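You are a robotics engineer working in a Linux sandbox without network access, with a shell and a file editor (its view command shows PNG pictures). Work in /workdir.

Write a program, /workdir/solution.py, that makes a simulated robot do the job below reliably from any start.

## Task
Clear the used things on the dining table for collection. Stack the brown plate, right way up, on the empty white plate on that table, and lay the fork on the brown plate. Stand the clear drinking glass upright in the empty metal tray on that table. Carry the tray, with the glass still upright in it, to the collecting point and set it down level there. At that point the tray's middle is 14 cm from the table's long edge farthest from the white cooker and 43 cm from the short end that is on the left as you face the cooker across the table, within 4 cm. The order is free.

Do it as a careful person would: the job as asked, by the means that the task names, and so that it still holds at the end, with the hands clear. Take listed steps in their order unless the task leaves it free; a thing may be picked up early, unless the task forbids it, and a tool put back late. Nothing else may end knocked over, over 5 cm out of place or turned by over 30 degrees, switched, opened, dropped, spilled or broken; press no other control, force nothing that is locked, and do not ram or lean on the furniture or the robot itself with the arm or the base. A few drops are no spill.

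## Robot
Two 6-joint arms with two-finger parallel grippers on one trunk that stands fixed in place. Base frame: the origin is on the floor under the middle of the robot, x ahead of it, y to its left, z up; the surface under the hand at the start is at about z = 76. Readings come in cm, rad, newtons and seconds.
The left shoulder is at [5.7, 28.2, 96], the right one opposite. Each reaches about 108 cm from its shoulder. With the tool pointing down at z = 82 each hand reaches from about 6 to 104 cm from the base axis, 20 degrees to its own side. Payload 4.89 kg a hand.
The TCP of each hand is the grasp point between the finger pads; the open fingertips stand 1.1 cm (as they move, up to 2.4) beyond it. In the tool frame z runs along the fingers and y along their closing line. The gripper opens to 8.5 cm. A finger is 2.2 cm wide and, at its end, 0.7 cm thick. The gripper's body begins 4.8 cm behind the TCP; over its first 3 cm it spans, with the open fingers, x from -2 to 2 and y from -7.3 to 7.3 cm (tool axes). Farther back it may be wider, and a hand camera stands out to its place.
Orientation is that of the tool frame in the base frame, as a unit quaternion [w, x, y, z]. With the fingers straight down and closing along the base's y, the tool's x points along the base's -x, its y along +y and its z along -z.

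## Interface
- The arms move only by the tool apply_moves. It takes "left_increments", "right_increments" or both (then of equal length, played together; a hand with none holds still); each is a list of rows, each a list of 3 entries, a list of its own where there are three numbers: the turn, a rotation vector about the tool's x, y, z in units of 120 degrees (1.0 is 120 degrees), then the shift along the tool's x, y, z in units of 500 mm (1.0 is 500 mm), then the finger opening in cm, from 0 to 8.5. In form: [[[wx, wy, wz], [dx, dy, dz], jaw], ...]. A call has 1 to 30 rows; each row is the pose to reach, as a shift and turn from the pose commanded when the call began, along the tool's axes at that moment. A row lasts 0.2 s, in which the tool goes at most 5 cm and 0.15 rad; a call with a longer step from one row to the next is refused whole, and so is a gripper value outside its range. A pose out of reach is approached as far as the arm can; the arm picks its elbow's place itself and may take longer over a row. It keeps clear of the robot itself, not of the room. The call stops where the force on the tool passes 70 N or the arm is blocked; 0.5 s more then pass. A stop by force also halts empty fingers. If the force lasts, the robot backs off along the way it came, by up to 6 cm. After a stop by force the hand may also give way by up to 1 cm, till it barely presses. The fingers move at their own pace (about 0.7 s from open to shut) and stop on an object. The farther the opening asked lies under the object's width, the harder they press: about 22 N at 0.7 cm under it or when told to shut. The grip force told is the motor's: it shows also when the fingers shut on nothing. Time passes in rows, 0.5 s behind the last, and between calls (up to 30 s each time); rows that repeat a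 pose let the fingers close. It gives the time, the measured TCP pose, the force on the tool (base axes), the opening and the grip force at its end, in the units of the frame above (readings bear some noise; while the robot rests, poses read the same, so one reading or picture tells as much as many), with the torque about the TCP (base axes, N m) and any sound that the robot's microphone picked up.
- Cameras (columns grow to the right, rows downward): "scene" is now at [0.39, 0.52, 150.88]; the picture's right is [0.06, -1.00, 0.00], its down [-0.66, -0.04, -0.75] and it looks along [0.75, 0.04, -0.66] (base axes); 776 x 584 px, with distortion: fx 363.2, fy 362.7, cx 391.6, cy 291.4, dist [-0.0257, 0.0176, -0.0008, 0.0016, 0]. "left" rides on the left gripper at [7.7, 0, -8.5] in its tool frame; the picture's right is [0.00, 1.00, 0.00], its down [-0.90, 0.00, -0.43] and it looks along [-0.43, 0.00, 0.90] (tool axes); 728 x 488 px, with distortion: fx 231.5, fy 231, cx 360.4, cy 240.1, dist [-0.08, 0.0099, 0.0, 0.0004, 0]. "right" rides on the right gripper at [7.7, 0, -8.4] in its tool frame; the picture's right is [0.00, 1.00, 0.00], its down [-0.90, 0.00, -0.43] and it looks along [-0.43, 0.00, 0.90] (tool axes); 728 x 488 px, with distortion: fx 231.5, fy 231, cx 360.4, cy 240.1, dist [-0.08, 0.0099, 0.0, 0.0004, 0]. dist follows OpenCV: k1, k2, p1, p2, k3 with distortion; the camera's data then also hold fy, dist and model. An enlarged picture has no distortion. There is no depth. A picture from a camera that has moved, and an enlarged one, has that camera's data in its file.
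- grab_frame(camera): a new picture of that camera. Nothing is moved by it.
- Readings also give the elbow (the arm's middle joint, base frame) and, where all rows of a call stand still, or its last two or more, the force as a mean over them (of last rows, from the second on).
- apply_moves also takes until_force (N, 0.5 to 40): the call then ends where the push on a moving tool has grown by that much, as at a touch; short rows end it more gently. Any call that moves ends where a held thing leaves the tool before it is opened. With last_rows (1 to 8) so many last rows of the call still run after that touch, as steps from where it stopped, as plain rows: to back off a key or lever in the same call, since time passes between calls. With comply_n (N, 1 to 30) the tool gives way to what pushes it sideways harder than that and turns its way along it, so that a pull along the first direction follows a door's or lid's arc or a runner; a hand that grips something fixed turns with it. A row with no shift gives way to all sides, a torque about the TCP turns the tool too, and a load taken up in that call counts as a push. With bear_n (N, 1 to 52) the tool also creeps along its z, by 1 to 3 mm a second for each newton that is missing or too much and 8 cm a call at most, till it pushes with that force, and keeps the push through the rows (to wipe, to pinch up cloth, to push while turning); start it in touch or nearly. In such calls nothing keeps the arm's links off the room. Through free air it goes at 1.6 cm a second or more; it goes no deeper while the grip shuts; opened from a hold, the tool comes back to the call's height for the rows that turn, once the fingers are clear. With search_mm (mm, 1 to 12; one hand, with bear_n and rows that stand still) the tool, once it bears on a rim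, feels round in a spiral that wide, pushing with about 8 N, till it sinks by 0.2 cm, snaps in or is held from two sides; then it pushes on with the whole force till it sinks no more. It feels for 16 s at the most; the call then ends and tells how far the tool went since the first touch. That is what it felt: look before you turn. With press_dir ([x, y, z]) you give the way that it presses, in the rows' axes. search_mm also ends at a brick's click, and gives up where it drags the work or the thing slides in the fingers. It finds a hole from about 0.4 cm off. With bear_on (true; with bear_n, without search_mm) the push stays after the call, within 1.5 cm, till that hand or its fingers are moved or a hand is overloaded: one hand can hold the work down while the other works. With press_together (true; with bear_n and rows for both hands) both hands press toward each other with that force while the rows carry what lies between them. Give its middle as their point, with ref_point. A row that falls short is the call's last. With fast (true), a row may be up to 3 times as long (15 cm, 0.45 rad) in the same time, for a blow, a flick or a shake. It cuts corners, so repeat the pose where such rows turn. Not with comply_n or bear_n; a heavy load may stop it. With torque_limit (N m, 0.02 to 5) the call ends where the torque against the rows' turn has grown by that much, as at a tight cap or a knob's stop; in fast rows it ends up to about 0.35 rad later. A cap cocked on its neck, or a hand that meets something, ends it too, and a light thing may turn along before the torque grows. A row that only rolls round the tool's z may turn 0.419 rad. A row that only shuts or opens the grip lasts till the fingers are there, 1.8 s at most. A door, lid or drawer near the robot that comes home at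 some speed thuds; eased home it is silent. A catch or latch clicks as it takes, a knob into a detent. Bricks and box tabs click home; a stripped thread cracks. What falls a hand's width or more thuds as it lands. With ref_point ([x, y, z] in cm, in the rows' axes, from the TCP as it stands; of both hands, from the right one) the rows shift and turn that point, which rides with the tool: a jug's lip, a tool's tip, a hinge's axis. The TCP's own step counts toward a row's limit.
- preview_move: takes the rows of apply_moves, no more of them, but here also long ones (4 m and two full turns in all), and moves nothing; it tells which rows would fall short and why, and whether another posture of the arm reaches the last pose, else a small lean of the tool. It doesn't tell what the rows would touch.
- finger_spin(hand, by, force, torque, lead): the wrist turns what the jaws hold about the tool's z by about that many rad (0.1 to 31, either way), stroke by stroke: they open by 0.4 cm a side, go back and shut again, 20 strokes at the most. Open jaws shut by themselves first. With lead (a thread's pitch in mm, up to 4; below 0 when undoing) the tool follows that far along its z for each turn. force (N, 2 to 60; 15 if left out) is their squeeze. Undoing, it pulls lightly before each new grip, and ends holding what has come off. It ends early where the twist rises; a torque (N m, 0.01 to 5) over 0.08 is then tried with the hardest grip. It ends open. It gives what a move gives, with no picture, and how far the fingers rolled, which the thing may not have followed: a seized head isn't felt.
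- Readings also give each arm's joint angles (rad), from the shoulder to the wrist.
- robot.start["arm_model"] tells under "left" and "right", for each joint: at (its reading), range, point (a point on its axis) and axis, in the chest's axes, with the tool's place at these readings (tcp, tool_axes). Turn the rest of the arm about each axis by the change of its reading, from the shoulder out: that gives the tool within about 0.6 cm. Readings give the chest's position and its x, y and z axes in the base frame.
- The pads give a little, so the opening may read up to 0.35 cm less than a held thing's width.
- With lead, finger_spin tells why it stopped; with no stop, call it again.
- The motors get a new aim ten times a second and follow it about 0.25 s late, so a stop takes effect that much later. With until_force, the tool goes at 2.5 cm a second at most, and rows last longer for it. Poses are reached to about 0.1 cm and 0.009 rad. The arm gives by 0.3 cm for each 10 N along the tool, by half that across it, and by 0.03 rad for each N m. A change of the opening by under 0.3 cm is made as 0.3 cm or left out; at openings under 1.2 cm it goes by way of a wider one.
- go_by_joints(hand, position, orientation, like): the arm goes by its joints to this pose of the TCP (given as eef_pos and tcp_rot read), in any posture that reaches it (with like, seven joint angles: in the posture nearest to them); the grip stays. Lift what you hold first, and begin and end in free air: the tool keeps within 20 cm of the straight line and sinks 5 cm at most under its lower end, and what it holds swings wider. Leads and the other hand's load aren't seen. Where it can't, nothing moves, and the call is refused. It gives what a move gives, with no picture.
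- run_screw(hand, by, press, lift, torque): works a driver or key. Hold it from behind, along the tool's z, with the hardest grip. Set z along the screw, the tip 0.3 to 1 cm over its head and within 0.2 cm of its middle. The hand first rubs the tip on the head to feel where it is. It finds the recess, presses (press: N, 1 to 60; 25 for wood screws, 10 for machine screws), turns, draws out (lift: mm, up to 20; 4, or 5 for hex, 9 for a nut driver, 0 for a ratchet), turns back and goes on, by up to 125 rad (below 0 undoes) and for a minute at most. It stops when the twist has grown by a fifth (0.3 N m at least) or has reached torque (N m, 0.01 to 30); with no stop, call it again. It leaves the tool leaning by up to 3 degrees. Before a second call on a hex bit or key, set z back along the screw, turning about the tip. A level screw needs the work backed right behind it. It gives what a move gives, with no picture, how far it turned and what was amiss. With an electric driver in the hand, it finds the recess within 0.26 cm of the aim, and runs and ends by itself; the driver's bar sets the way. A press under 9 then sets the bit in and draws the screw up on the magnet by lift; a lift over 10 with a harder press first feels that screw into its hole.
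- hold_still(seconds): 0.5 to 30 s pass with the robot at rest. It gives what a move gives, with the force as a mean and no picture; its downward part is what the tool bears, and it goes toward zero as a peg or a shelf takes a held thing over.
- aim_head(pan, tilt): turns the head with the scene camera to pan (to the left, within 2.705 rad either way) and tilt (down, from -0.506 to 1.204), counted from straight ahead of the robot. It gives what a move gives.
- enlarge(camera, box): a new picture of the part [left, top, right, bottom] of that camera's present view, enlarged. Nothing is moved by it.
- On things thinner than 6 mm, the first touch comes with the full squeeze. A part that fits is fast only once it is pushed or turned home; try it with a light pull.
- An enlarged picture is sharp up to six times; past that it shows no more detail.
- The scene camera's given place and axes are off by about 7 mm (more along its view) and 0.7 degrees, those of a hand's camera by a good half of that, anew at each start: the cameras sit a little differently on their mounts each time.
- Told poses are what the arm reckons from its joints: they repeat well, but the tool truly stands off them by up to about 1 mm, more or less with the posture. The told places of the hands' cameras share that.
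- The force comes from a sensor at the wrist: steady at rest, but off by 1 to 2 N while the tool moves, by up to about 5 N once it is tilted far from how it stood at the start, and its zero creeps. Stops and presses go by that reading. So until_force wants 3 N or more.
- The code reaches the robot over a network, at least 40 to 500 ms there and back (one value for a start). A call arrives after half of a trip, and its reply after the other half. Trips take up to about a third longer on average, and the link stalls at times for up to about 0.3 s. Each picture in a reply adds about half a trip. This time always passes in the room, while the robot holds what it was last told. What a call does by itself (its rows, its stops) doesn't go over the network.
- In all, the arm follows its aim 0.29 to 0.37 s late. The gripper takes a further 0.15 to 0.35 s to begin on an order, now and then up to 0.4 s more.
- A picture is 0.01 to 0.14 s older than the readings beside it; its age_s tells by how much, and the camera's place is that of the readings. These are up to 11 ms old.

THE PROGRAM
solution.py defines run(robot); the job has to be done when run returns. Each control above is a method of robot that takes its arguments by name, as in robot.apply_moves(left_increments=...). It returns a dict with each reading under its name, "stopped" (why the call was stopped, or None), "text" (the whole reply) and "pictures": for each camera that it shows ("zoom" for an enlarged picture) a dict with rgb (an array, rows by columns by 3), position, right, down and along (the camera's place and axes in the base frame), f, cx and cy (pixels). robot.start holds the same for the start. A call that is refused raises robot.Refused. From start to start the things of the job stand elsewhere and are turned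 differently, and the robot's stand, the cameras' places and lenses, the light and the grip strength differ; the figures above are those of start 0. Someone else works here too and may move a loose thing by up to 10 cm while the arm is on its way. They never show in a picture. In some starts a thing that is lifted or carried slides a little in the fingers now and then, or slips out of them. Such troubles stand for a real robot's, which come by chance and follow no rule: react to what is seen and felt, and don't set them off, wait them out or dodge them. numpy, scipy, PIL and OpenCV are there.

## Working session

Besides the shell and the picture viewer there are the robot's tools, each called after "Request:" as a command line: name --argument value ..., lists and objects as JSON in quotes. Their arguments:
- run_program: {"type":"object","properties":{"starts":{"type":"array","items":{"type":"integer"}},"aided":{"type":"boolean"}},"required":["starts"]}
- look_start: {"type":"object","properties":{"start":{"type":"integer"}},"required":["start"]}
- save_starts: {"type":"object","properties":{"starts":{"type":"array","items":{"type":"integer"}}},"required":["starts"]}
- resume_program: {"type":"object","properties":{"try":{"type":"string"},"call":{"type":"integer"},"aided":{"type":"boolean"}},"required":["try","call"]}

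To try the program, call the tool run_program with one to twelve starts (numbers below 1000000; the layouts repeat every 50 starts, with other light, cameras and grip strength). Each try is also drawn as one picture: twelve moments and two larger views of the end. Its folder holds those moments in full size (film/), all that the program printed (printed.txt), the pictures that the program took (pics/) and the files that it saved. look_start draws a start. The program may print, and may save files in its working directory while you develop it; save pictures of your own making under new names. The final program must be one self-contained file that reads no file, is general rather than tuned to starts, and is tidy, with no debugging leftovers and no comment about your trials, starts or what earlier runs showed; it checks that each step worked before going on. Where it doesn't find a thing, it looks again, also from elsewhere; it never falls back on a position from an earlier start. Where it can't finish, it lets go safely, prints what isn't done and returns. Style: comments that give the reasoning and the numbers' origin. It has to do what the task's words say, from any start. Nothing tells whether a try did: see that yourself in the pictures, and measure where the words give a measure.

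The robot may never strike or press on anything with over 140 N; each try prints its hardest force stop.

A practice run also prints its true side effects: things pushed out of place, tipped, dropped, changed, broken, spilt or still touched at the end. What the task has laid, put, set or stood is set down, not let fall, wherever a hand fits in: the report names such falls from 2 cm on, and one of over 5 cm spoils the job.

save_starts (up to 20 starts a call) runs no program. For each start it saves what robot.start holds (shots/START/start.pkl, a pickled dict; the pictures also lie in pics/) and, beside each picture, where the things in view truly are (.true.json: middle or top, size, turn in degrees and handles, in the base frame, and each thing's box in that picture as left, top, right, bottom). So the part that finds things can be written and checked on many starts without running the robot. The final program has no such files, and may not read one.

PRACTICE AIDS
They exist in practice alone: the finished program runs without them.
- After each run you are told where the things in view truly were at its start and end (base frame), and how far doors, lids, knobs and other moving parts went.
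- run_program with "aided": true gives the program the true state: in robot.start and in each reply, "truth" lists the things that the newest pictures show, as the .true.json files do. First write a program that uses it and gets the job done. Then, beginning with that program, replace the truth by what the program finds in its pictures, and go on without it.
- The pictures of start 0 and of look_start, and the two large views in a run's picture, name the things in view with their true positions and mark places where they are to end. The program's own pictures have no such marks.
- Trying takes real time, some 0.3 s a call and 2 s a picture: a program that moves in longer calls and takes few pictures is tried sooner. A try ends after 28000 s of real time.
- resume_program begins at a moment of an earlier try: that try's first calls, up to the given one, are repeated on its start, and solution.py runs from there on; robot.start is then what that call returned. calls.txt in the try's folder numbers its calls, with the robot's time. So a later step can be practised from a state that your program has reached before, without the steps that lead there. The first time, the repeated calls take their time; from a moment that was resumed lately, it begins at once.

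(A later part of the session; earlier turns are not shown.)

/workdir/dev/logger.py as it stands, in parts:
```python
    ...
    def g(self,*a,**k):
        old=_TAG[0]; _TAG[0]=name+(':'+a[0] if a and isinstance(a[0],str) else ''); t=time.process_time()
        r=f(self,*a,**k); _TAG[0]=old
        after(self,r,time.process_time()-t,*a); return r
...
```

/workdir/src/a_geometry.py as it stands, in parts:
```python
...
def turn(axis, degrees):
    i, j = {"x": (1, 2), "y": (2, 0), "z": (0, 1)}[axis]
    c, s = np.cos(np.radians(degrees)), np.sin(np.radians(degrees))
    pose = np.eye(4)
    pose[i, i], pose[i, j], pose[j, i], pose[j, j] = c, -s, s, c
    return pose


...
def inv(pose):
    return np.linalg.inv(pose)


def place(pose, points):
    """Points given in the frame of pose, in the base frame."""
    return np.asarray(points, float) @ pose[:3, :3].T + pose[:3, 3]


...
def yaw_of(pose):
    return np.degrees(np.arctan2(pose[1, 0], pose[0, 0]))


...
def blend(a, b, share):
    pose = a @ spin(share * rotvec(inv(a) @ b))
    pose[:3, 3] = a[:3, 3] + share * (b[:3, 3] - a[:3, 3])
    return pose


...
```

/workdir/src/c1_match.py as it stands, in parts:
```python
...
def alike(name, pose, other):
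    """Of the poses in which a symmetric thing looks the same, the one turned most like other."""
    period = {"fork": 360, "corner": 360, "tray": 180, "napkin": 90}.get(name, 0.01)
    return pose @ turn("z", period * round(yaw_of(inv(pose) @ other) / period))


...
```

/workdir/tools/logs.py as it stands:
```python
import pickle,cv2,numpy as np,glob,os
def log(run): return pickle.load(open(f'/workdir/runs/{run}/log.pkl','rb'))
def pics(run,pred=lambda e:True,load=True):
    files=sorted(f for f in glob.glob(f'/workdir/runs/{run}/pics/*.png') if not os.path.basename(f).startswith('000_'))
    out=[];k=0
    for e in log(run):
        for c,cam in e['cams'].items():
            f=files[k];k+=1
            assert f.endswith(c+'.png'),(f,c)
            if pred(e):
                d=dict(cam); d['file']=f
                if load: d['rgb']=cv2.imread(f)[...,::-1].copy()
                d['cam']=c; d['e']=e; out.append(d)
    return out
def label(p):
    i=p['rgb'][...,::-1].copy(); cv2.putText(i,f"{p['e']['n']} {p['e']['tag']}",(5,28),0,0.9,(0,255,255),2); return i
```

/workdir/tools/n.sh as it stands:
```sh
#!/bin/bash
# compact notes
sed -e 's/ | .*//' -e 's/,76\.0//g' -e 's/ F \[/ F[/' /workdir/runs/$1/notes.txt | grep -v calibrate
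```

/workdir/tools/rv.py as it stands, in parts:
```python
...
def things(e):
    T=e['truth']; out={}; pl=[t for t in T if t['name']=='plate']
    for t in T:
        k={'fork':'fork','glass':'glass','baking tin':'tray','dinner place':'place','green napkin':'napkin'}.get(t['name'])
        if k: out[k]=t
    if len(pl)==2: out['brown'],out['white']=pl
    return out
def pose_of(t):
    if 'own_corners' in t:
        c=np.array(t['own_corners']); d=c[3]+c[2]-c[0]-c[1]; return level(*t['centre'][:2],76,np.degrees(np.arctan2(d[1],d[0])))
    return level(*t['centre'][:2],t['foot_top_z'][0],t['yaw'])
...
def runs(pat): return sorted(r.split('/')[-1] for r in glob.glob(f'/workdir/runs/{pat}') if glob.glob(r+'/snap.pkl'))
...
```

```bash
cd /workdir && tools/n.sh 036_start245 | tail -90; ls runs/036_start245; cat runs/036_start245/printed.txt
```

```text
[23] corner (53.0,65.0 y-0) co1.23
[28] SURVEY 7s brown(65.1,20.8)e0.1 white(91.1,25.9)e0.1 tray(78.1,-27.4 y-23)e0.4 glass(80.0,-3.0)e0.1 fork(68.6,-1.0 y-90)e0.4 napkin(69.7,-48.2 y5)e0.5
[28] PLAN goal brown left lean 58 to (91.1,25.9) turn 0 1s
[31]   close brown (65.0,20.8)e0.2 moved 0.0 br1.14 br0.19
[33]   take True gap 0.65 F[4.7, -0.5, 4.6] short 0.24
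[36]   held (78.6,23.3,80.3)e0.4 exp (78.1,23.4,80.3)e0.3 true z [79.5, 84.0] br0.85
[37]   close white (91.3,26.0)e0.3 moved 0.2 wh1.07
[39]   held (91.2,25.5,80.1)e0.2 exp (91.0,25.9,80.1)e0.5 true z [79.6, 83.6] br0.88
[40]   close white (90.7,25.8)e0.4 moved 0.4 wh0.88
[40]   carry True gap 0.47 F[2.5, 0.3, -2.3] h4.2
[42]   set_down True gap 0.47 F[1.9, 0.6, 0.9] dz 0.16
[50] SURVEY 9s brown(90.7,25.9,76.9)e0.2 white(91.1,25.9)e0.1 tray(78.2,-27.4 y-23)e0.4 glass(80.0,-3.1)e0.2 fork(68.8,-1.0 y-93)e0.2 napkin(69.7,-48.1 y5)e0.5
[50] PLAN goal fork left lean 0 to (90.7,25.9) turn 48 1s
[53]   close fork (63.7,2.1 y-89)e0.7 moved 6.5 fo0.84 fo0.05
[53]   approach FAILED
[59] SURVEY 10s brown(90.7,25.9,76.9)e0.2 white(91.1,25.9)e0.1 tray(78.1,-27.4 y-23)e0.4 glass(80.0,-3.1)e0.2 fork(60.5,3.9 y-92)e0.3 napkin(69.6,-48.2 y5)e0.6
[59] PLAN goal fork left lean 0 to (90.7,25.9) turn 47 1s
[62]   close fork (60.8,3.7 y-89)e0.1 moved 0.8 fo1.21 fo0.04
[64]   take True gap 1.40 F[0.4, 0.4, -0.6] short 0.08
[65]   STOP stopped in row 5 (left hand): the held thing left the tool; the commanded pose is now the measured one
[65]   carry FAILED gap 0.00 F[1.3, 0.4, 0.0] h5.4
[72] SURVEY 10s brown(90.7,25.9,76.9)e0.2 white(91.1,25.9)e0.1 tray(78.1,-27.4 y-23)e0.4 glass(80.0,-3.0)e0.1 fork(60.6,4.0 y-92)e0.3 napkin(69.6,-48.1 y5)e0.6
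[72] PLAN goal fork left lean 0 to (90.7,25.9) turn 47 1s
[75]   close fork (60.8,3.8 y-89)e0.1 moved 0.8 fo1.19 fo0.04
[77]   take True gap 1.40 F[0.9, 1.3, 0.7] short 0.06
[80]   close brown (90.9,25.9,76.9)e0.2 moved 0.2 br0.77 br0.85
[82]   close brown (90.9,25.9,76.9)e0.1 moved 0.2 br0.74 br0.83
[82]   carry True gap 1.40 F[-0.1, 0.3, -0.3] h5.4
[84]   set_down True gap 1.40 F[1.2, 0.1, 1.8] dz 0.27
[92] SURVEY 10s brown(90.7,25.9,76.9)e0.1 white(91.1,25.9)e0.1 tray(78.1,-27.4 y-23)e0.4 glass(80.0,-3.1)e0.2 fork(91.0,25.9,78.6 y-49)e0.4 napkin(69.6,-48.1 y5)e0.6
[92]  plan pull tray none 0s
[92]  plan seat tray none 6s
[92] PLAN pull tray left lean 43 to (82.2,-17.9) turn -0 0s
[92] PLAN aside glass left lean 15 to (66.7,13.0) turn 0 9s
[95]   close glass (80.2,-2.8)e0.3 moved 0.4 gl0.99 gl0.14
[97]   take True gap 6.71 F[1.5, 0.0, 1.2] short 0.06
[100]   sunk 0.0 true 0.0
[102]   sunk 1.4 true 2.1
[102]   carry True gap 6.63 F[1.4, 0.1, 0.3] h2.0
[104]   set_down True gap 6.63 F[0.9, 1.3, 1.6] dz 0.70
[112] SURVEY 9s brown(90.8,25.9,76.9)e0.1 white(91.1,25.9)e0.1 tray(78.1,-27.4 y-23)e0.4 glass(67.3,12.8)e0.2 fork(90.9,25.9,78.6 y-49)e0.4 napkin(69.6,-48.1 y6)e0.6
[112] PLAN pull tray left lean 31 to (82.2,-17.9) turn -0 0s
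[115]   close tray (78.1,-27.4 y-23)e0.4 moved 0.1 tr1.19
[117]   take True gap 0.31 F[0.2, 1.0, 1.4] short 0.03
[128]   pulled gap 0.29 F[2.2, 1.1, 1.6] to go 0.6
[136] SURVEY 9s brown(90.7,25.9,76.9)e0.1 white(91.1,25.9)e0.1 tray(82.5,-17.8 y-23)e0.4 glass(67.3,12.8)e0.2 fork(90.9,25.9,78.6 y-49)e0.3 napkin(71.2,-45.7 y6)e0.5
[136] PLAN goal glass right lean 15 to (82.5,-17.8) turn 0 2s
[139]   close glass (67.1,12.7)e0.1 moved 0.2 gl1.17 gl0.00
[141]   take True gap 6.45 F[-0.6, 0.0, 0.6] short 0.01
[143]   STOP stopped in row 10 (right hand): the held thing left the tool; the commanded pose is now the measured one
[143]   carry FAILED gap 4.84 F[0.0, 0.4, 0.3] h6.1
[144]   carry FAILED gap 0.00 F[-0.2, 0.1, 0.7] h5.5
[151] SURVEY 10s brown(90.7,25.9,76.9)e0.1 white(91.1,25.9)e0.1 tray(82.5,-17.9 y-23)e0.4 glassNone fork(90.9,25.9,78.6 y-49)e0.3 napkin(71.2,-45.7 y6)e0.5
[153]  SEARCH left brown(90.7,25.9,76.9)e0.1 white(91.1,25.9)e0.1 tray(82.5,-17.9 y-23)e0.4 glassNone fork(90.9,25.9,78.6 y-49)e0.3 napkin(71.2,-45.7 y6)e0.5
[155]  SEARCH left brown(90.7,25.9,76.9)e0.1 white(91.1,25.9)e0.1 tray(82.5,-17.9 y-23)e0.4 glassNone fork(90.9,25.9,78.6 y-49)e0.3 napkin(71.2,-45.7 y6)e0.5
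[157]  SEARCH left brown(90.7,25.9,76.9)e0.1 white(91.1,25.9)e0.1 tray(82.5,-17.9 y-23)e0.4 glassNone fork(90.9,25.9,78.6 y-49)e0.3 napkin(71.2,-45.7 y6)e0.5
[160]  SEARCH right brown(90.7,25.9,76.9)e0.1 white(91.1,25.9)e0.1 tray(82.5,-17.9 y-23)e0.4 glassNone fork(90.9,25.9,78.6 y-49)e0.3 napkin(71.2,-45.7 y6)e0.5
[162]  SEARCH right brown(90.7,25.9,76.9)e0.1 white(91.1,25.9)e0.1 tray(82.5,-17.9 y-23)e0.4 glassNone fork(90.9,25.9,78.6 y-49)e0.3 napkin(71.2,-45.7 y6)e0.5
[164]  SEARCH right brown(90.7,25.9,76.9)e0.1 white(91.1,25.9)e0.1 tray(82.5,-17.9 y-23)e0.4 glassNone fork(90.9,25.9,78.6 y-49)e0.3 napkin(71.2,-45.7 y6)e0.5
calls.txt
film
film.png
log.pkl
notes.txt
pics
printed.txt
snap.pkl
solution.py
Not done: the glass does not stand upright in the tray
Not done: the tray is not at the collecting point
Not done: the napkin is not back in its place
```

```bash
cd /workdir && cat dev/logger.py; cat tools/rv.py; cat tools/smoke.py; cat tools/ed.py; cat dev/xhead.py; cat tools/n.sh tools/an.sh
```

```text
import pickle, time
_N=[0]
def _p(*a): print(f'[{_N[0]}]',*a,file=open('notes.txt','a'))
_LOG=[]; _TAG=[None]; _TRUTH={}
_call=Link.call
def _truth(T):
    out={}; pl=[t for t in T if t['name']=='plate']
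    for t in T:
        k={'fork':'fork','glass':'glass','baking tin':'tray','green napkin':'napkin','dinner place':'place'}.get(t['name'])
        if k: out[k]=t
    if len(pl)==2: out['brown'],out['white']=pl
    elif pl:
        w=_TRUTH.get('white'); out['white' if w is not None and pl[0]['foot_top_z'][0]<76.2 and np.hypot(*(np.array(pl[0]['centre'][:2])-w['centre'][:2]))<3 else 'brown']=pl[0]
    _TRUTH.update(out)
def _err(name,pose):
    if pose is None: return 'None'
    s=f'({pose[0,3]:.1f},{pose[1,3]:.1f},{pose[2,3]:.1f}'+(f' y{yaw_of(pose):.0f})' if name in('fork','tray','napkin','corner') else ')')
    t=_TRUTH.get(name)
    if t is not None and 'centre' in t:
        d=pose[:2,3]-t['centre'][:2]; s+=f'e{np.hypot(*d):.1f}'+('!!' if np.hypot(*d)>0.8 else '')
    return s
def _logged(self,control,**kw):
    _N[0]+=1
    try: r=_call(self,control,**kw)
    except Exception as x:
        _p('  REFUSED',control,str(x)[:200]); raise
    e={k:v for k,v in r.items() if k not in('pictures',)}
    e['n']=_N[0]; e['control']=control; e['kw']={k:(v if 'increments' not in k else len(v)) for k,v in kw.items()}
    e['cams']={c:{k:v for k,v in p.items() if k!='rgb'} for c,p in r.get('pictures',{}).items()}
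    e['tag']=_TAG[0]
    e['state']={k:v for k,v in self.state.items() if k not in('pictures','truth','text','arm_model')}
    if 'truth' in r and e['cams']: _truth(r['truth'])
    _LOG.append(e); pickle.dump(_LOG,open('log.pkl','wb'))
    if r.get('stopped') and 'as much as was asked' not in r['stopped']: _p('  STOP',r['stopped'][:110])
    if r.get('sound') or r.get('sounds'): _p('  SOUND',r.get('sound'),r.get('sounds'))
    return r
Link.call=_logged
_SC=[]; _SNAP=[]
_find=find
def find(name,*a,**k):
    r=_find(name,*a,**k); _SC.append((name,r[0])); return r
def _scores(name=None):
    s=' '.join(f'{n[:2]}{v:.2f}' for n,v in _SC); _SC.clear(); return s
def _wrap(cls,name,after):
    f=getattr(cls,name)
    def g(self,*a,**k):
        old=_TAG[0]; _TAG[0]=name+(':'+a[0] if a and isinstance(a[0],str) else ''); t=time.process_time()
        r=f(self,*a,**k); _TAG[0]=old
        after(self,r,time.process_time()-t,*a); return r
    setattr(cls,name,g)
def _w(world): return ' '.join(f'{n}{_err(n,world.get(n))}' for n in(*THINGS,'napkin'))
def _snap(job): _SNAP.append(dict(n=_N[0],world=dict(job.world),error=job.eyes.error,attempts=dict(job.attempts))); pickle.dump(_SNAP,open('snap.pkl','wb'))
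_wrap(Eyes,'calibrate',lambda s,r,t,*a:_p('calibrate',f'{t:.0f}s',_scores()))
_wrap(Eyes,'corner',lambda s,r,t,*a:_p('corner',_err('corner',r),_scores()))
_wrap(Eyes,'survey',lambda s,r,t,w:_p('SURVEY',f'{t:.0f}s',_w(w),'|',_scores()))
_wrap(Eyes,'search',lambda s,r,t,h,w:_p(' SEARCH',h,_w(w),'|',_scores()))
_wrap(Eyes,'close',lambda s,r,t,n,w,*a:_p('  close',n,_err(n,r),'' if r is None else f'moved {moved(n,r,w[n]):.1f}',_scores()))
_wrap(Eyes,'shifted_plate',lambda s,r,t,x:_p('  held',_err('brown',shift(*r)@x),'exp',_err('brown',x),'true z',_TRUTH.get('brown',{}).get('foot_top_z'),_scores()))
_wrap(Eyes,'sunk_glass',lambda s,r,t,h,x:_p(f'  sunk {r:.1f} true',f"{x[2,3]-_TRUTH['glass']['foot_top_z'][0]:.1f}" if 'glass' in _TRUTH else ''))
def _plan(s,r,t,kind,name,*a):
    if not r: return _p(' plan',kind,name,'none',f'{t:.0f}s')
    z=(s.world[name]@r.grip)[:3,2]; _snap(s)
    _p('PLAN',kind,name,r.arm.side,f'lean {np.degrees(np.arccos(-z[2])):.0f} to ({r.goal[0,3]:.1f},{r.goal[1,3]:.1f}) turn {yaw_of(inv(s.world[name])@r.goal):.0f} {t:.0f}s')
_wrap(Job,'plan',_plan)
def _f(a): return f'gap {a.gap:.2f} F {np.round(a.reading("force"),1).tolist()}'
_wrap(Job,'approach',lambda s,r,t,p:r or _p('  approach FAILED'))
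_wrap(Job,'take',lambda s,r,t,p:_p('  take',r or 'FAILED',_f(p.arm),f'short {np.linalg.norm((p.arm.pose-s.world[p.name]@p.grip)[:3,3]):.2f}'))
_wrap(Job,'carry',lambda s,r,t,p,way,*a:_p('  carry',r or 'FAILED',_f(p.arm),way and f'h{max(q[2,3] for q in way)-76:.1f}'))
_wrap(Job,'set_down',lambda s,r,t,p:_p('  set_down',r or 'FAILED',_f(p.arm),f'dz {p.arm.pose[2,3]-p.release[2,3]:.2f}'))
_wrap(Job,'pull',lambda s,r,t,p:_p('  pulled',_f(p.arm),f'to go {apart(p.arm.pose,p.goal@p.hold):.1f}'))
_wrap(Job,'slide',lambda s,r,t,p:_p('  slid'))
_wrap(Job,'travel',lambda s,r,t,*a:r or _p('  travel FAILED'))
_wrap(Job,'let_go',lambda *a:None)
"""Replay of logged views with the current source."""
import sys,glob,pickle,time; sys.path.insert(0,'/workdir/tools')
from logs import *; from sheet import sheet
exec(''.join(open(f'/workdir/src/{n}.py').read() for n in('a_geometry','b_arm','c1_match','c2_eyes','d_plan','e_job')))
class _R: pass
def link_at(run,e):
    r=_R(); r.start=pickle.load(open(f"/workdir/shots/{int(run.split('start')[1])%50}/start.pkl",'rb')); L=Link(r); A=[Arm(L,'left'),Arm(L,'right')]; L.state.update(e['state']); return L,A
def snaps(run): return pickle.load(open(f'/workdir/runs/{run}/snap.pkl','rb'))
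def things(e):
    T=e['truth']; out={}; pl=[t for t in T if t['name']=='plate']
    for t in T:
        k={'fork':'fork','glass':'glass','baking tin':'tray','dinner place':'place','green napkin':'napkin'}.get(t['name'])
        if k: out[k]=t
    if len(pl)==2: out['brown'],out['white']=pl
    return out
def pose_of(t):
    if 'own_corners' in t:
        c=np.array(t['own_corners']); d=c[3]+c[2]-c[0]-c[1]; return level(*t['centre'][:2],76,np.degrees(np.arctan2(d[1],d[0])))
    return level(*t['centre'][:2],t['foot_top_z'][0],t['yaw'])
def view_of(run,ps,error=None):
    e=ps[0]['e']; cam=e['kw']['camera']; error=error or snaps(run)[0]['error']
    for p in ps:
        if 'rgb' not in p: p['rgb']=cv2.imread(p['file'])[...,::-1].copy()
    A=link_at(run,e)[1]
    return View(ps,camera_pose(ps[0])@error[cam],np.vstack([a.balls(a.joints,a.gap) for a in A]))
def surveys(run):
    ps=pics(run,lambda e:e['tag']=='survey' and e['control']=='enlarge',load=False)
    return [ps[i:i+3] for i in range(0,len(ps),3)]
def tagged(run,tag): return pics(run,lambda e:e['tag']==tag,load=False)
def runs(pat): return sorted(r.split('/')[-1] for r in glob.glob(f'/workdir/runs/{pat}') if glob.glob(r+'/snap.pkl'))
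def topimg(view,c,half,z,px=0.05):
    light,free=view.top(plane(c,(half,half),z,px)); im=np.clip(np.exp(light)-12,0,255).astype(np.uint8)[::-1,::-1,::-1].copy(); im[~free[::-1,::-1]]//=2; return im
import sys; sys.path.insert(0,'/workdir/tools')
from rv import *
for run in sys.argv[1:]:
    L=log(run)
    for s in snaps(run):
        r=type('R',(),{})(); r.start=pickle.load(open(f"/workdir/shots/{int(run.split('start')[1])%50}/start.pkl",'rb'))
        j=Job(r); j.world=dict(s['world']); t=time.time(); p=j.choose()
        print(run,s['n'],dict(j.attempts),p and p.arm.side,f'{time.time()-t:.0f}s', p and p.name in SURFACE and not p.pin and round(max(q[2,3] for q in route(p,j.world)[1])-76,1))
A,B,C1,C2,D,E=[f'/workdir/src/{n}.py' for n in('a_geometry','b_arm','c1_match','c2_eyes','d_plan','e_job')]
def sub(path,old,new):
    s=open(path).read(); assert s.count(old)==1,(path,old,s.count(old)); open(path,'w').write(s.replace(old,new))
def between(path,start,end,new):
    s=open(path).read(); assert s.count(start)==1,(path,start,s.count(start)); i=s.index(start); j=s.index(end,i) if end else len(s); open(path,'w').write(s[:i]+new+s[j:])


import pickle
def resume(robot,run,n):
    link=Link(robot)
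    L=pickle.load(open(f'/workdir/runs/{run}/log.pkl','rb'))
    s0=pickle.load(open(f"/workdir/shots/{int(run.split('start')[1])%50}/start.pkl",'rb'))
    st=dict(s0); st.update(L[n-1]['state']); st.update(robot.start); link.state=st
    arms=[Arm(link,'left'),Arm(link,'right')]
    for a in arms: a.jaw=0.0 if a.gap<8 and a.reading('grasp_force')>5 else a.gap
    return link,arms
def nap(link,tag,arms,box=(330,200,640,432)):
    r=link.call('enlarge',camera='scene',box=list(box)); cv2.imwrite(f'x_{tag}.png',r['pictures']['zoom']['rgb'][...,::-1])
    T={t['name']:t for t in r['truth']}
    n=T.get('green napkin',{}); tr=T.get('baking tin',{}); g=T.get('glass',{})
    rel=None
    if n and 'tray' in getattr(link,'x',{}): rel=np.round((inv(link.x['tray']())@np.r_[n['own_corners'][3],1])[:3],1)
    print(tag,'rel',rel,'nap',n.get('centre'),n.get('own_corners',[0]*4)[3],'tray',tr.get('centre'),tr.get('tilt'),'glass',g.get('tilt'),'FL',arms[0].reading('force'),'FR',arms[1].reading('force'))
_f=Arm.follow
def _follow(self,corners,*a,**k):
    r=_f(self,corners,*a,**k)
    d=np.linalg.norm(self.pose[:3,3]-corners[-1][:3,3])
    if d>3 and r: print('MISS',self.side,round(d,1),self.joints,self.link.state['text'][-260:].replace('\n',' | '))
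    return r
Arm.follow=_follow
#!/bin/bash
# compact notes
sed -e 's/ | .*//' -e 's/,76\.0//g' -e 's/ F \[/ F[/' /workdir/runs/$1/notes.txt | grep -v calibrate
#!/bin/bash
# anomalies of a batch
for r in /workdir/runs/$1*; do echo "== $(basename $r): $(grep PLAN $r/notes.txt | awk '{printf "%s-%s ",$3,$4}' | sed 's/goal-//g')"; grep -h "FAILED\|STOP\|SOUND\|None\|e[2-9]\.[0-9]!!\|e1[0-9]\.[0-9]!!\|sunk [0-9.]* true [12]\|sunk [12]\|REFUSED" $r/notes.txt | sed -e 's/ | .*//' -e 's/,76\.0//g' | sed -E 's/ [a-z]+\([^)]*\)e[01]\.[0-9]!?!?( |$)/ /g; s/ [a-z]+\([^)]*\)e[01]\.[0-9]!?!?( |$)/ /g' | cut -c1-130 | head -${2:-14}; done
```

View /workdir/runs/036_start245/film.png

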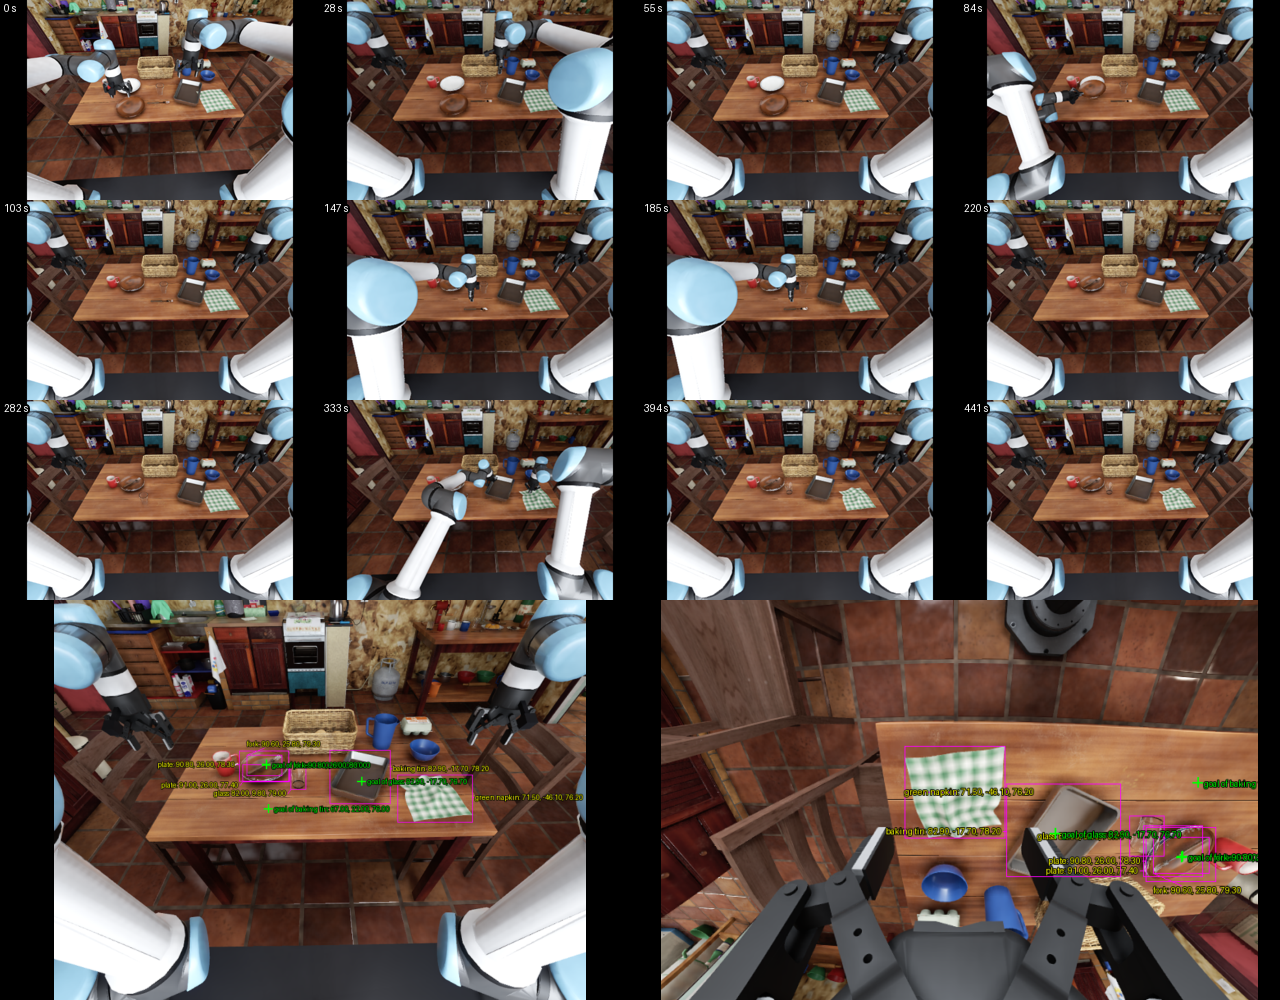

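```bash
cd /workdir && python3 - <<'E'
import sys; sys.path.insert(0,'tools')
from rv import *
L=log('036_start245')
for e in L[138:147]:
    s=e['state']; g=things(e).get('glass') if 'truth' in e else None
    print(e['n'],e['control'],e['tag'],e['kw'],'t',s['clock'],s['right_eef_pos'],s['right_finger_gap'],s['right_force'], g and (g['centre'],g.get('tilt'),g['foot_top_z']))
    if e['n'] in(143,144): print(e['text'][:900])
E
ls runs/036_start245/pics | sed -n '1,400p' | tail -130 | head -5
```

```text
139 enlarge close:glass {'camera': 'right', 'box': [197, 77, 573, 355]} t 373.2 [65.91, 12.42, 88.98] 8.53 [-0.3, -0.2, -0.1] ([67.1, 12.8, 80.7], 0, [76.0, 85.5])
140 apply_moves take {'right_increments': 14, 'until_force': 6} t 377.8 [67.09, 12.72, 83.57] 8.53 [0.2, 0.4, 1.0] ([67.1, 12.8, 80.7], 0, [76.0, 85.5])
141 apply_moves take {'right_increments': 5} t 380.3 [67.08, 12.73, 83.59] 6.45 [-0.6, 0.0, 0.6] ([67.1, 12.7, 80.7], 0, [76.0, 85.5])
142 apply_moves None {'right_increments': 4} t 382.0 [67.05, 12.72, 85.54] 6.45 [0.2, -0.2, -1.2] ([67.1, 12.7, 82.7], 0, [78.0, 87.5])
143 apply_moves carry {'right_increments': 10} t 384.9 [73.99, -0.59, 89.62] 4.84 [0.0, 0.4, 0.3] ([81.5, 2.7, 79.2], 83, [73.9, 84.4])
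clock: 384.9
left_eef_pos: [57.95, 45.94, 112.1]
left_tcp_rot: [0.003, 0.0, 1.0, 0.0]
left_force: [0.8, 0.4, -0.1]
left_moment: [-0.04, 0.11, 0.01]
left_finger_gap: 8.53
left_grasp_force: 0.1
left_joint angles: [-0.337, 0.024, 0.0, 1.602, 1.632, 1.569, -0.337]
left_elbow: [7.19, 41.72, 138.5]
right_eef_pos: [73.99, -0.59, 89.62]
right_tcp_rot: [0.128, -0.132, 0.983, 0.018]
right_force: [0.0, 0.4, 0.3]
right_moment: [-0.08, 0.01, 0.0]
right_finger_gap: 4.84
right_grasp_force: 2.1
right_joint angles: [0.387, 0.712, 0.0, 1.328, 2.299, 1.6, 0.117]
right_elbow: [31.39, -30.89, 128.21]
right joints allow a turn about the tool's z of: [2.793, -3.142]
chest position: [-0.01, -0.0, 95.99]
chest axes: [[1.0, 0.0, 0.0], [0.0, 1.0, 0.0], [0.0, 0.0, 1.0]]
head pan, tilt: [0.0, 0.801]
stopped in row 10 (right hand): the held thing left the tool; the commanded pose is now the measured one
144 apply_moves carry {'right_increments': 1} t 386.1 [74.0, -0.61, 89.12] 0.0 [-0.2, 0.1, 0.7] ([82.0, 9.2, 79.1], 82, [74.6, 83.5])
clock: 386.1
left_eef_pos: [57.94, 45.95, 112.1]
left_tcp_rot: [0.003, 0.0, 1.0, 0.0]
left_force: [0.9, 0.5, 0.0]
left_moment: [-0.06, 0.12, 0.0]
left_finger_gap: 8.53
left_grasp_force: 0.0
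left_joint angles: [-0.337, 0.024, 0.0, 1.602, 1.632, 1.569, -0.337]
left_elbow: [7.19, 41.72, 138.5]
right_eef_pos: [74.0, -0.61, 89.12]
right_tcp_rot: [0.128, -0.131, 0.983, 0.018]
right_force: [-0.2, 0.1, 0.7]
right_moment: [-0.03, -0.02, 0.03]
right_finger_gap: 0.0
right_grasp_force: 18.4
right_joint angles: [0.387, 0.717, 0.0, 1.332, 2.309, 1.6, 0.119]
right_elbow: [31.6, -30.8, 127.98]
right joints allow a turn about the tool's z of: [2.793, -3.142]
chest position: [-0.01, -0.0, 95.99]
chest axes: [[1.0, 0.0, 0.0], [0.0, 1.0, 0.0], [0.0, 0.0, 1.0]]
head pan, tilt: [0.0, 0.801]
145 apply_moves let_go {'right_increments': 9} t 388.8 [72.63, -0.93, 94.44] 0.0 [0.0, 0.1, -0.1] ([82.0, 9.8, 79.0], 84, [75.3, 82.7])
146 apply_moves None {'right_increments': 5} t 390.7 [72.63, -0.94, 101.45] 0.0 [-0.3, -0.8, -0.3] ([82.0, 9.8, 79.0], 84, [75.3, 82.7])
147 apply_moves travel {'right_increments': 14} t 394.5 [58.05, -46.07, 111.95] 8.48 [0.5, -0.6, -0.3] ([82.0, 9.8, 79.0], 84, [75.3, 82.7])
000_scene.json
000_scene.png
007_left.json
007_left.png
009_left.json
```

```bash
cd /workdir && for r in runs/03[0-6]*; do [ -f $r/notes.txt ] && awk -v r=$(basename $r) '/PLAN/{p=$3"-"$4} /left the tool/{print r,p,$0} /carry FAILED/{print r,p,$0}' $r/notes.txt; done | cut -c1-120; ls runs | grep -c "^03[0-6]"
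```

```text
031_start205 goal-glass [233]   STOP stopped in row 5 (right hand): the held thing left the tool; the commanded pose is 
031_start205 goal-glass [233]   carry FAILED gap 4.56 F [-1.0, 0.2, 1.0] h6.1
031_start205 goal-glass [234]   carry FAILED gap 0.00 F [0.0, -0.4, 1.2] h7.1
031_start209 goal-fork [82]   carry FAILED gap 1.41 F [-0.1, 0.1, -0.3] h5.4
031_start209 goal-fork [82]   carry FAILED gap 1.41 F [-0.1, 0.1, -0.3] h5.1
031_start209 goal-fork [82]   carry FAILED gap 1.41 F [-0.1, 0.1, -0.3] h5.3
033_start218 goal-fork [78]   STOP stopped in row 5 (left hand): the held thing left the tool; the commanded pose is now
033_start218 goal-fork [78]   carry FAILED gap 0.00 F [0.3, -0.3, 0.8] h5.4
034_start227 goal-tray [133]   STOP stopped in row 6 (left hand): the held thing left the tool; the commanded pose is no
034_start227 goal-tray [133]   carry FAILED gap 0.00 F [-0.3, 0.8, -0.4] h3.0
034_start227 goal-tray [148]   STOP stopped in row 13 (left hand): the held thing left the tool; the commanded pose is n
034_start227 goal-tray [148]   carry FAILED gap 0.00 F [-0.6, 0.5, -0.7] h3.0
034_start227 goal-tray [163]   STOP stopped in row 11 (left hand): the held thing left the tool; the commanded pose is n
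034_start227 goal-tray [163]   carry FAILED gap 0.00 F [0.2, 0.3, 0.3] h3.0
035_start230 goal-glass [80]   carry FAILED gap 6.47 F [-1.9, 9.5, 25.0] h6.1
035_start230 goal-glass [81]   carry FAILED gap 6.47 F [-0.2, -1.3, -0.8] h6.7
035_start234 pull-tray [120]   STOP stopped in row 15 (left hand): the held thing left the tool; the commanded pose is n
035_start234 pull-tray [181]   STOP stopped in row 8 (left hand): the held thing left the tool; the commanded pose is no
035_start235 pull-tray [58]   STOP stopped in row 21 (left hand): the held thing left the tool; the commanded pose is no
035_start241 goal-tray [100]   STOP stopped in row 12 (right hand): the held thing left the tool; the commanded pose is 
035_start241 goal-tray [100]   carry FAILED gap 0.00 F [-0.4, -0.2, 0.7] h3.0
036_start230 goal-tray [142]   STOP stopped in row 8 (left hand): the held thing left the tool; the commanded pose is no
036_start230 goal-tray [142]   carry FAILED gap 0.00 F [0.1, 1.4, 0.7] h3.0
036_start245 goal-fork [65]   STOP stopped in row 5 (left hand): the held thing left the tool; the commanded pose is now
036_start245 goal-fork [65]   carry FAILED gap 0.00 F [1.3, 0.4, 0.0] h5.4
036_start245 goal-glass [143]   STOP stopped in row 10 (right hand): the held thing left the tool; the commanded pose is
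036_start245 goal-glass [143]   carry FAILED gap 4.84 F [0.0, 0.4, 0.3] h6.1
036_start245 goal-glass [144]   carry FAILED gap 0.00 F [-0.2, 0.1, 0.7] h5.5
036_start247 aside-glass [99]   STOP stopped in row 5 (right hand): the held thing left the tool; the commanded pose is 
036_start247 aside-glass [99]   carry FAILED gap 5.40 F [0.1, -1.0, 0.8] h6.0
036_start247 aside-glass [100]   carry FAILED gap 0.00 F [-2.0, 2.4, 23.8] h3.2
036_start283 pull-tray [120]   STOP stopped in row 18 (left hand): the held thing left the tool; the commanded pose is n
036_start283 pull-tray [163]   STOP stopped in row 20 (left hand): the held thing left the tool; the commanded pose is n
63
```

```bash
cd /workdir && tools/n.sh 036_start233 | sed -n '18,200p' | sed -E 's/brown\([^)]*\)e[0-9.]*!?!? white\([^)]*\)e[0-9.]*!?!? //; s/fork\([^)]*\)e[0-9.]*!?!? //' | grep -v "close\|take True" | cut -c1-150
```

```text
[63]   carry True gap 1.40 F[0.4, -1.0, -0.8] h5.3
[65]   set_down True gap 1.40 F[-0.3, -1.0, 0.5] dz 0.28
[73] SURVEY 10s tray(75.7,-23.9 y-73)e0.2 glass(90.5,-0.9)e0.1 napkin(70.4,-48.0 y6)e0.3
[73]  plan pull tray none 0s
[73] PLAN seat tray right lean 8 to (85.6,-27.8) turn 41 2s
[81]   carry True gap 0.29 F[-1.2, 0.7, -2.5] h1.2
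[83]   set_down True gap 0.29 F[-0.3, 0.3, -2.2] dz 0.22
[91] SURVEY 10s tray(85.8,-27.8 y-32)e0.2 glass(90.5,-0.9)e0.1 napkin(72.0,-47.5 y-3)e0.3
[91]  plan pull tray none 0s
[91]  plan seat tray none 5s
[91]  plan pull tray none 0s
[91] PLAN seat tray right lean 8 to (86.8,-17.6) turn -76 3s
[91] PLAN aside glass right lean 15 to (67.0,12.7) turn -0 9s
[99]   sunk 0.0 true 0.0
[101]   sunk 0.0 true 0.0
[101]   carry True gap 6.76 F[-0.3, 0.3, -1.6] h2.0
[103]   set_down True gap 6.76 F[0.0, 0.1, 0.7] dz 0.01
[111] SURVEY 9s tray(85.8,-27.9 y-32)e0.2 glass(66.8,12.7)e0.0 napkin(72.0,-47.5 y-3)e0.2
[111]  plan pull tray none 0s
[111] PLAN seat tray right lean 8 to (86.8,-17.6) turn -76 3s
[119]   carry True gap 0.29 F[-0.8, -0.4, -1.9] h1.2
[121]   set_down True gap 0.29 F[-1.0, 0.6, 0.6] dz 0.27
[129] SURVEY 10s tray(86.6,-17.4 y-108)e0.3 glass(66.8,12.7)e0.0 napkin(68.4,-36.7 y17)e0.6
[129]  plan pull tray none 0s
[129] PLAN seat tray right lean 8 to (81.0,-9.8) turn -3 3s
[137]   carry True gap 0.29 F[-0.9, -0.1, -1.7] h1.2
[139]   set_down True gap 0.29 F[-0.4, 0.3, -0.9] dz 0.76
[147] SURVEY 9s tray(81.2,-10.0 y-111)e0.1 glass(66.8,12.7)e0.0 napkin(66.8,-27.8 y24)e1.6!!
[147]  plan pull tray none 0s
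[147] PLAN seat tray left lean 8 to (81.3,-6.3) turn -89 2s
[155]   carry True gap 0.29 F[-0.2, -0.3, -2.5] h1.2
[157]   set_down True gap 0.29 F[-0.4, -0.2, -1.1] dz 0.05
[165] SURVEY 10s tray(81.4,-6.3 y159)e0.2 glass(66.8,12.7)e0.0 napkin(65.4,2.7 y66)e30.9!!
[165]  plan pull tray none 0s
[165] PLAN seat tray right lean 8 to (67.7,-26.5) turn 11 5s
[173]   carry True gap 0.29 F[-0.5, 1.0, -2.2] h1.2
[175]   set_down True gap 0.29 F[-0.8, 0.7, -1.4] dz -0.02
[183] SURVEY 10s tray(67.7,-26.3 y171)e0.1 glass(66.8,12.7)e0.0 napkinNone
[183] PLAN goal glass right lean 15 to (67.7,-26.3) turn 1 2s
[191]   sunk 0.0 true 0.0
[194]   sunk 0.0 true -0.0
[195]   carry True gap 6.44 F[-0.5, -0.1, -1.2] h6.0
[197]   set_down True gap 6.44 F[-0.7, 0.2, 0.0] dz 0.00
[205] SURVEY 10s tray(67.6,-26.3 y171)e0.1 glass(67.8,-26.1,76.4)e0.1 napkinNone
[205] PLAN goal tray right lean 8 to (67.0,21.7) turn -81 0s
[213]   carry True gap 0.33 F[-0.5, -0.1, -3.4] h3.0
[215]   set_down True gap 0.29 F[-0.3, 0.0, -0.4] dz 0.59
[223] SURVEY 10s tray(67.5,21.6 y89)e0.4 glass(67.5,21.6,76.4)e0.1 napkinNone
```

```bash
cd /workdir && cat tools/logs.py; python3 - <<'E'
import sys,re; sys.path.insert(0,'tools')
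from rv import *
def corner_true(t):
    c=np.array(t['own_corners']); return c[3]
for run in runs('03[3-6]*'):
    N=open(f'runs/{run}/notes.txt').read().splitlines(); L=log(run)
    sv=[int(re.match(r'\[(\d+)',l)[1]) for l in N if 'SURVEY' in l]
    last={}
    for l in N:
        if 'PLAN' in l: last[int(re.match(r'\[(\d+)',l)[1])]=l
    for n,l in last.items():
        if 'seat' not in l: continue
        nx=[s for s in sv if s>n]
        if not nx: continue
        def st(k):
            T={}
            for e in L[k-4:k]:
                if 'truth' in e: T.update(things(e))
            return T
        a,b=st(n),st(nx[0])
        if 'napkin' not in a or 'napkin' not in b: continue
        ta,tb=pose_of(a['tray']),pose_of(b['tray']); tb=alike('tray',tb,ta@turn('z',float(l.split('turn')[1].split()[0])))
        ca,cb=corner_true(a['napkin']),corner_true(b['napkin'])
        # nearest the blend path brings the (unmoved) corner to a wall
        m=min(np.min(np.array([14,9.5])-np.abs(place(inv(blend(ta,tb,s)),ca)[:2])) for s in np.linspace(0,0.9,20))
        mv=place(tb@inv(ta),ca)-ca
        print(run[:3],run[-3:],l.split()[4][0],'c0',np.round(ca[:2],1),'loc0',np.round(place(inv(ta),ca)[:2],1),'loc1',np.round(place(inv(tb),cb)[:2],1),'turn %4.0f'%yaw_of(inv(ta)@tb),'floor mv',np.round(mv[:2],1),'drag',np.round((cb-ca)[:2],1),'margin %.1f'%m)
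E
```

```text
import pickle,cv2,numpy as np,glob,os
def log(run): return pickle.load(open(f'/workdir/runs/{run}/log.pkl','rb'))
def pics(run,pred=lambda e:True,load=True):
    files=sorted(f for f in glob.glob(f'/workdir/runs/{run}/pics/*.png') if not os.path.basename(f).startswith('000_'))
    out=[];k=0
    for e in log(run):
        for c,cam in e['cams'].items():
            f=files[k];k+=1
            assert f.endswith(c+'.png'),(f,c)
            if pred(e):
                d=dict(cam); d['file']=f
                if load: d['rgb']=cv2.imread(f)[...,::-1].copy()
                d['cam']=c; d['e']=e; out.append(d)
    return out
def label(p):
    i=p['rgb'][...,::-1].copy(); cv2.putText(i,f"{p['e']['n']} {p['e']['tag']}",(5,28),0,0.9,(0,255,255),2); return i
034 201 r c0 [ 80.3 -34.8] loc0 [-4.4  0. ] loc1 [12.3  2.6] turn   68 floor mv [ 3.9 17.3] drag [1.2 0.6] margin 2.6
034 205 r c0 [ 75.3 -39.8] loc0 [-11.8   6.8] loc1 [-11.8   6.8] turn    0 floor mv [0. 0.] drag [0. 0.] margin 2.2
034 205 r c0 [ 75.3 -39.8] loc0 [-11.8   6.8] loc1 [10.6 -0.7] turn   66 floor mv [13.6 21.1] drag [-0.7  2.4] margin -0.7
034 217 r c0 [ 75.3 -34.8] loc0 [ 5.  -7.7] loc1 [-0.2 -7.7] turn  -50 floor mv [ 5.1 -2. ] drag [0.8 0.8] margin 1.5
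034 217 r c0 [ 76.1 -34. ] loc0 [-0.2 -7.7] loc1 [ 3.9 -7.7] turn    5 floor mv [-4.4  3.4] drag [-0.8  1.5] margin 1.0
034 221 r c0 [ 75.3 -34.8] loc0 [0.1 6.4] loc1 [12.3  0.6] turn   68 floor mv [9.3 9.9] drag [0.1 0.1] margin 2.4
034 222 r c0 [ 75.3 -29.8] loc0 [-4.9 -0.7] loc1 [-0.9  7.7] turn   49 floor mv [9.2 4.9] drag [ 1.4 -0.1] margin 1.7
034 223 r c0 [ 80.3 -34.8] loc0 [-6.4 -0.7] loc1 [-3.4  7.8] turn   58 floor mv [7.2 6.6] drag [0.9 0.2] margin 1.8
034 225 r c0 [ 80.3 -34.8] loc0 [-5.   8.2] loc1 [-2.3  8.3] turn  -26 floor mv [ 2.7 -0.4] drag [0.1 0.3] margin 1.1
034 226 r c0 [ 80.3 -29.8] loc0 [-11.7   5.6] loc1 [-0.6  7.8] turn  -20 floor mv [12.1 -3.8] drag [1.5 0.2] margin 1.5
034 226 r c0 [ 81.8 -29.6] loc0 [-0.6  7.8] loc1 [-3.5  7.6] turn    3 floor mv [-3.8  2.9] drag [-1.2  1.6] margin 1.1
034 226 r c0 [ 80.6 -28. ] loc0 [-3.5  7.6] loc1 [-12.2  -0.3] turn  -78 floor mv [-5.6 11.4] drag [-0.6  0.9] margin 1.6
034 228 r c0 [ 80.3 -39.8] loc0 [2.1 6.9] loc1 [12.2  2.8] turn   63 floor mv [8.6 8.4] drag [1.3 0.3] margin 1.9
035 230 r c0 [ 75.3 -29.8] loc0 [6.4 0.5] loc1 [-0.4 -8.2] turn  -32 floor mv [11.1  2.6] drag [0.3 0.1] margin 2.3
035 230 r c0 [ 73.1 -34.8] loc0 [-5.9 -9.2] loc1 [  3.9 -14.7] turn   -5 floor mv [-5.8  9.8] drag [1.6 1.4] margin -6.4
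035 233 r c0 [ 80.3 -34.8] loc0 [-11.7  -1.5] loc1 [-2.9  7.7] turn   42 floor mv [16.1  2.1] drag [ 3.8 -1.1] margin 1.0
035 234 r c0 [ 80.3 -34.8] loc0 [-11.    0.4] loc1 [12.2  0.2] turn   78 floor mv [ 7.3 22. ] drag [0. 0.] margin 2.0
035 234 r c0 [ 80.6 -33.4] loc0 [11.6  0.2] loc1 [0.2 7.8] turn  -92 floor mv [-8.9 16.7] drag [-1.   5.5] margin -3.2
035 234 r c0 [ 79.6 -27.9] loc0 [0.2 7.8] loc1 [-0.5  8.3] turn   10 floor mv [-0.8  1.1] drag [-0.2  0.5] margin 0.9
035 235 r c0 [ 75.3 -39.8] loc0 [-7.2 -1.5] loc1 [-3.6  7.6] turn   64 floor mv [7.9 8.1] drag [1.7 0.5] margin 1.5
035 239 r c0 [ 75.3 -29.8] loc0 [-5.1 -2.2] loc1 [-1.3  8. ] turn   63 floor mv [10.7  6.1] drag [ 2.1 -0.5] margin 1.3
035 240 r c0 [ 80.3 -34.8] loc0 [-6.7 -2.5] loc1 [-1.6  7.6] turn   54 floor mv [10.4  8.3] drag [2.4 0.3] margin 1.4
036 211 r c0 [ 75.3 -34.8] loc0 [10.3 -6. ] loc1 [ 3.7 -7.6] turn  -10 floor mv [ 8.2 -0.3] drag [1.4 0.3] margin 1.5
036 230 r c0 [ 75.3 -29.8] loc0 [6.4 0.5] loc1 [-0.4 -8.1] turn  -25 floor mv [10.5  3.9] drag [0.2 0.2] margin 2.3
036 233 r c0 [ 80.3 -34.8] loc0 [-11.7  -1.5] loc1 [-2.8  7.7] turn   42 floor mv [16.  2.] drag [ 3.6 -1.1] margin 1.1
036 233 r c0 [ 83.9 -35.9] loc0 [-2.8  7.7] loc1 [-10.4   8.5] turn  -76 floor mv [-5.2 18. ] drag [-8.3 11. ] margin -3.5
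036 233 r c0 [ 75.6 -24.9] loc0 [-10.4   8.5] loc1 [-10.4   8.4] turn   -3 floor mv [-6.2  8.2] drag [-6.1  8.2] margin -1.4
036 242 r c0 [ 70.3 -34.8] loc0 [12.4 -6. ] loc1 [-0.2 -8. ] turn  -34 floor mv [11.7 -6.7] drag [ 0.8 -0.1] margin 1.6
036 243 r c0 [ 80.3 -39.8] loc0 [-7.2  4.6] loc1 [11.2  1.7] turn   53 floor mv [ 9.4 17. ] drag [0.9 0.4] margin 2.5
036 247 r c0 [ 75.4 -29.8] loc0 [13.8 -4.7] loc1 [ 2.6 -8.5] turn   -1 floor mv [11.8 -0. ] drag [0. 0.] margin 0.2
036 249 r c0 [ 75.3 -39.8] loc0 [0.2 5.1] loc1 [-12.1   5.5] turn  -94 floor mv [-7.  23.4] drag [-7.4 11.1] margin -7.4
036 283 r c0 [ 80.3 -34.8] loc0 [-11.7  -1.5] loc1 [-2.9  7.7] turn   56 floor mv [12.2  6.2] drag [1.  0.1] margin 1.6
036 283 r c0 [ 81.5 -33.4] loc0 [-2.6  6.9] loc1 [-4.3  7.7] turn    6 floor mv [ 0.7 10.6] drag [2.2 9.5] margin -6.9
036 283 r c0 [ 82.6 -24.3] loc0 [-3.1  9.3] loc1 [-2.3 12.8] turn   -1 floor mv [3.  4.9] drag [1.5 1.6] margin -4.7
```

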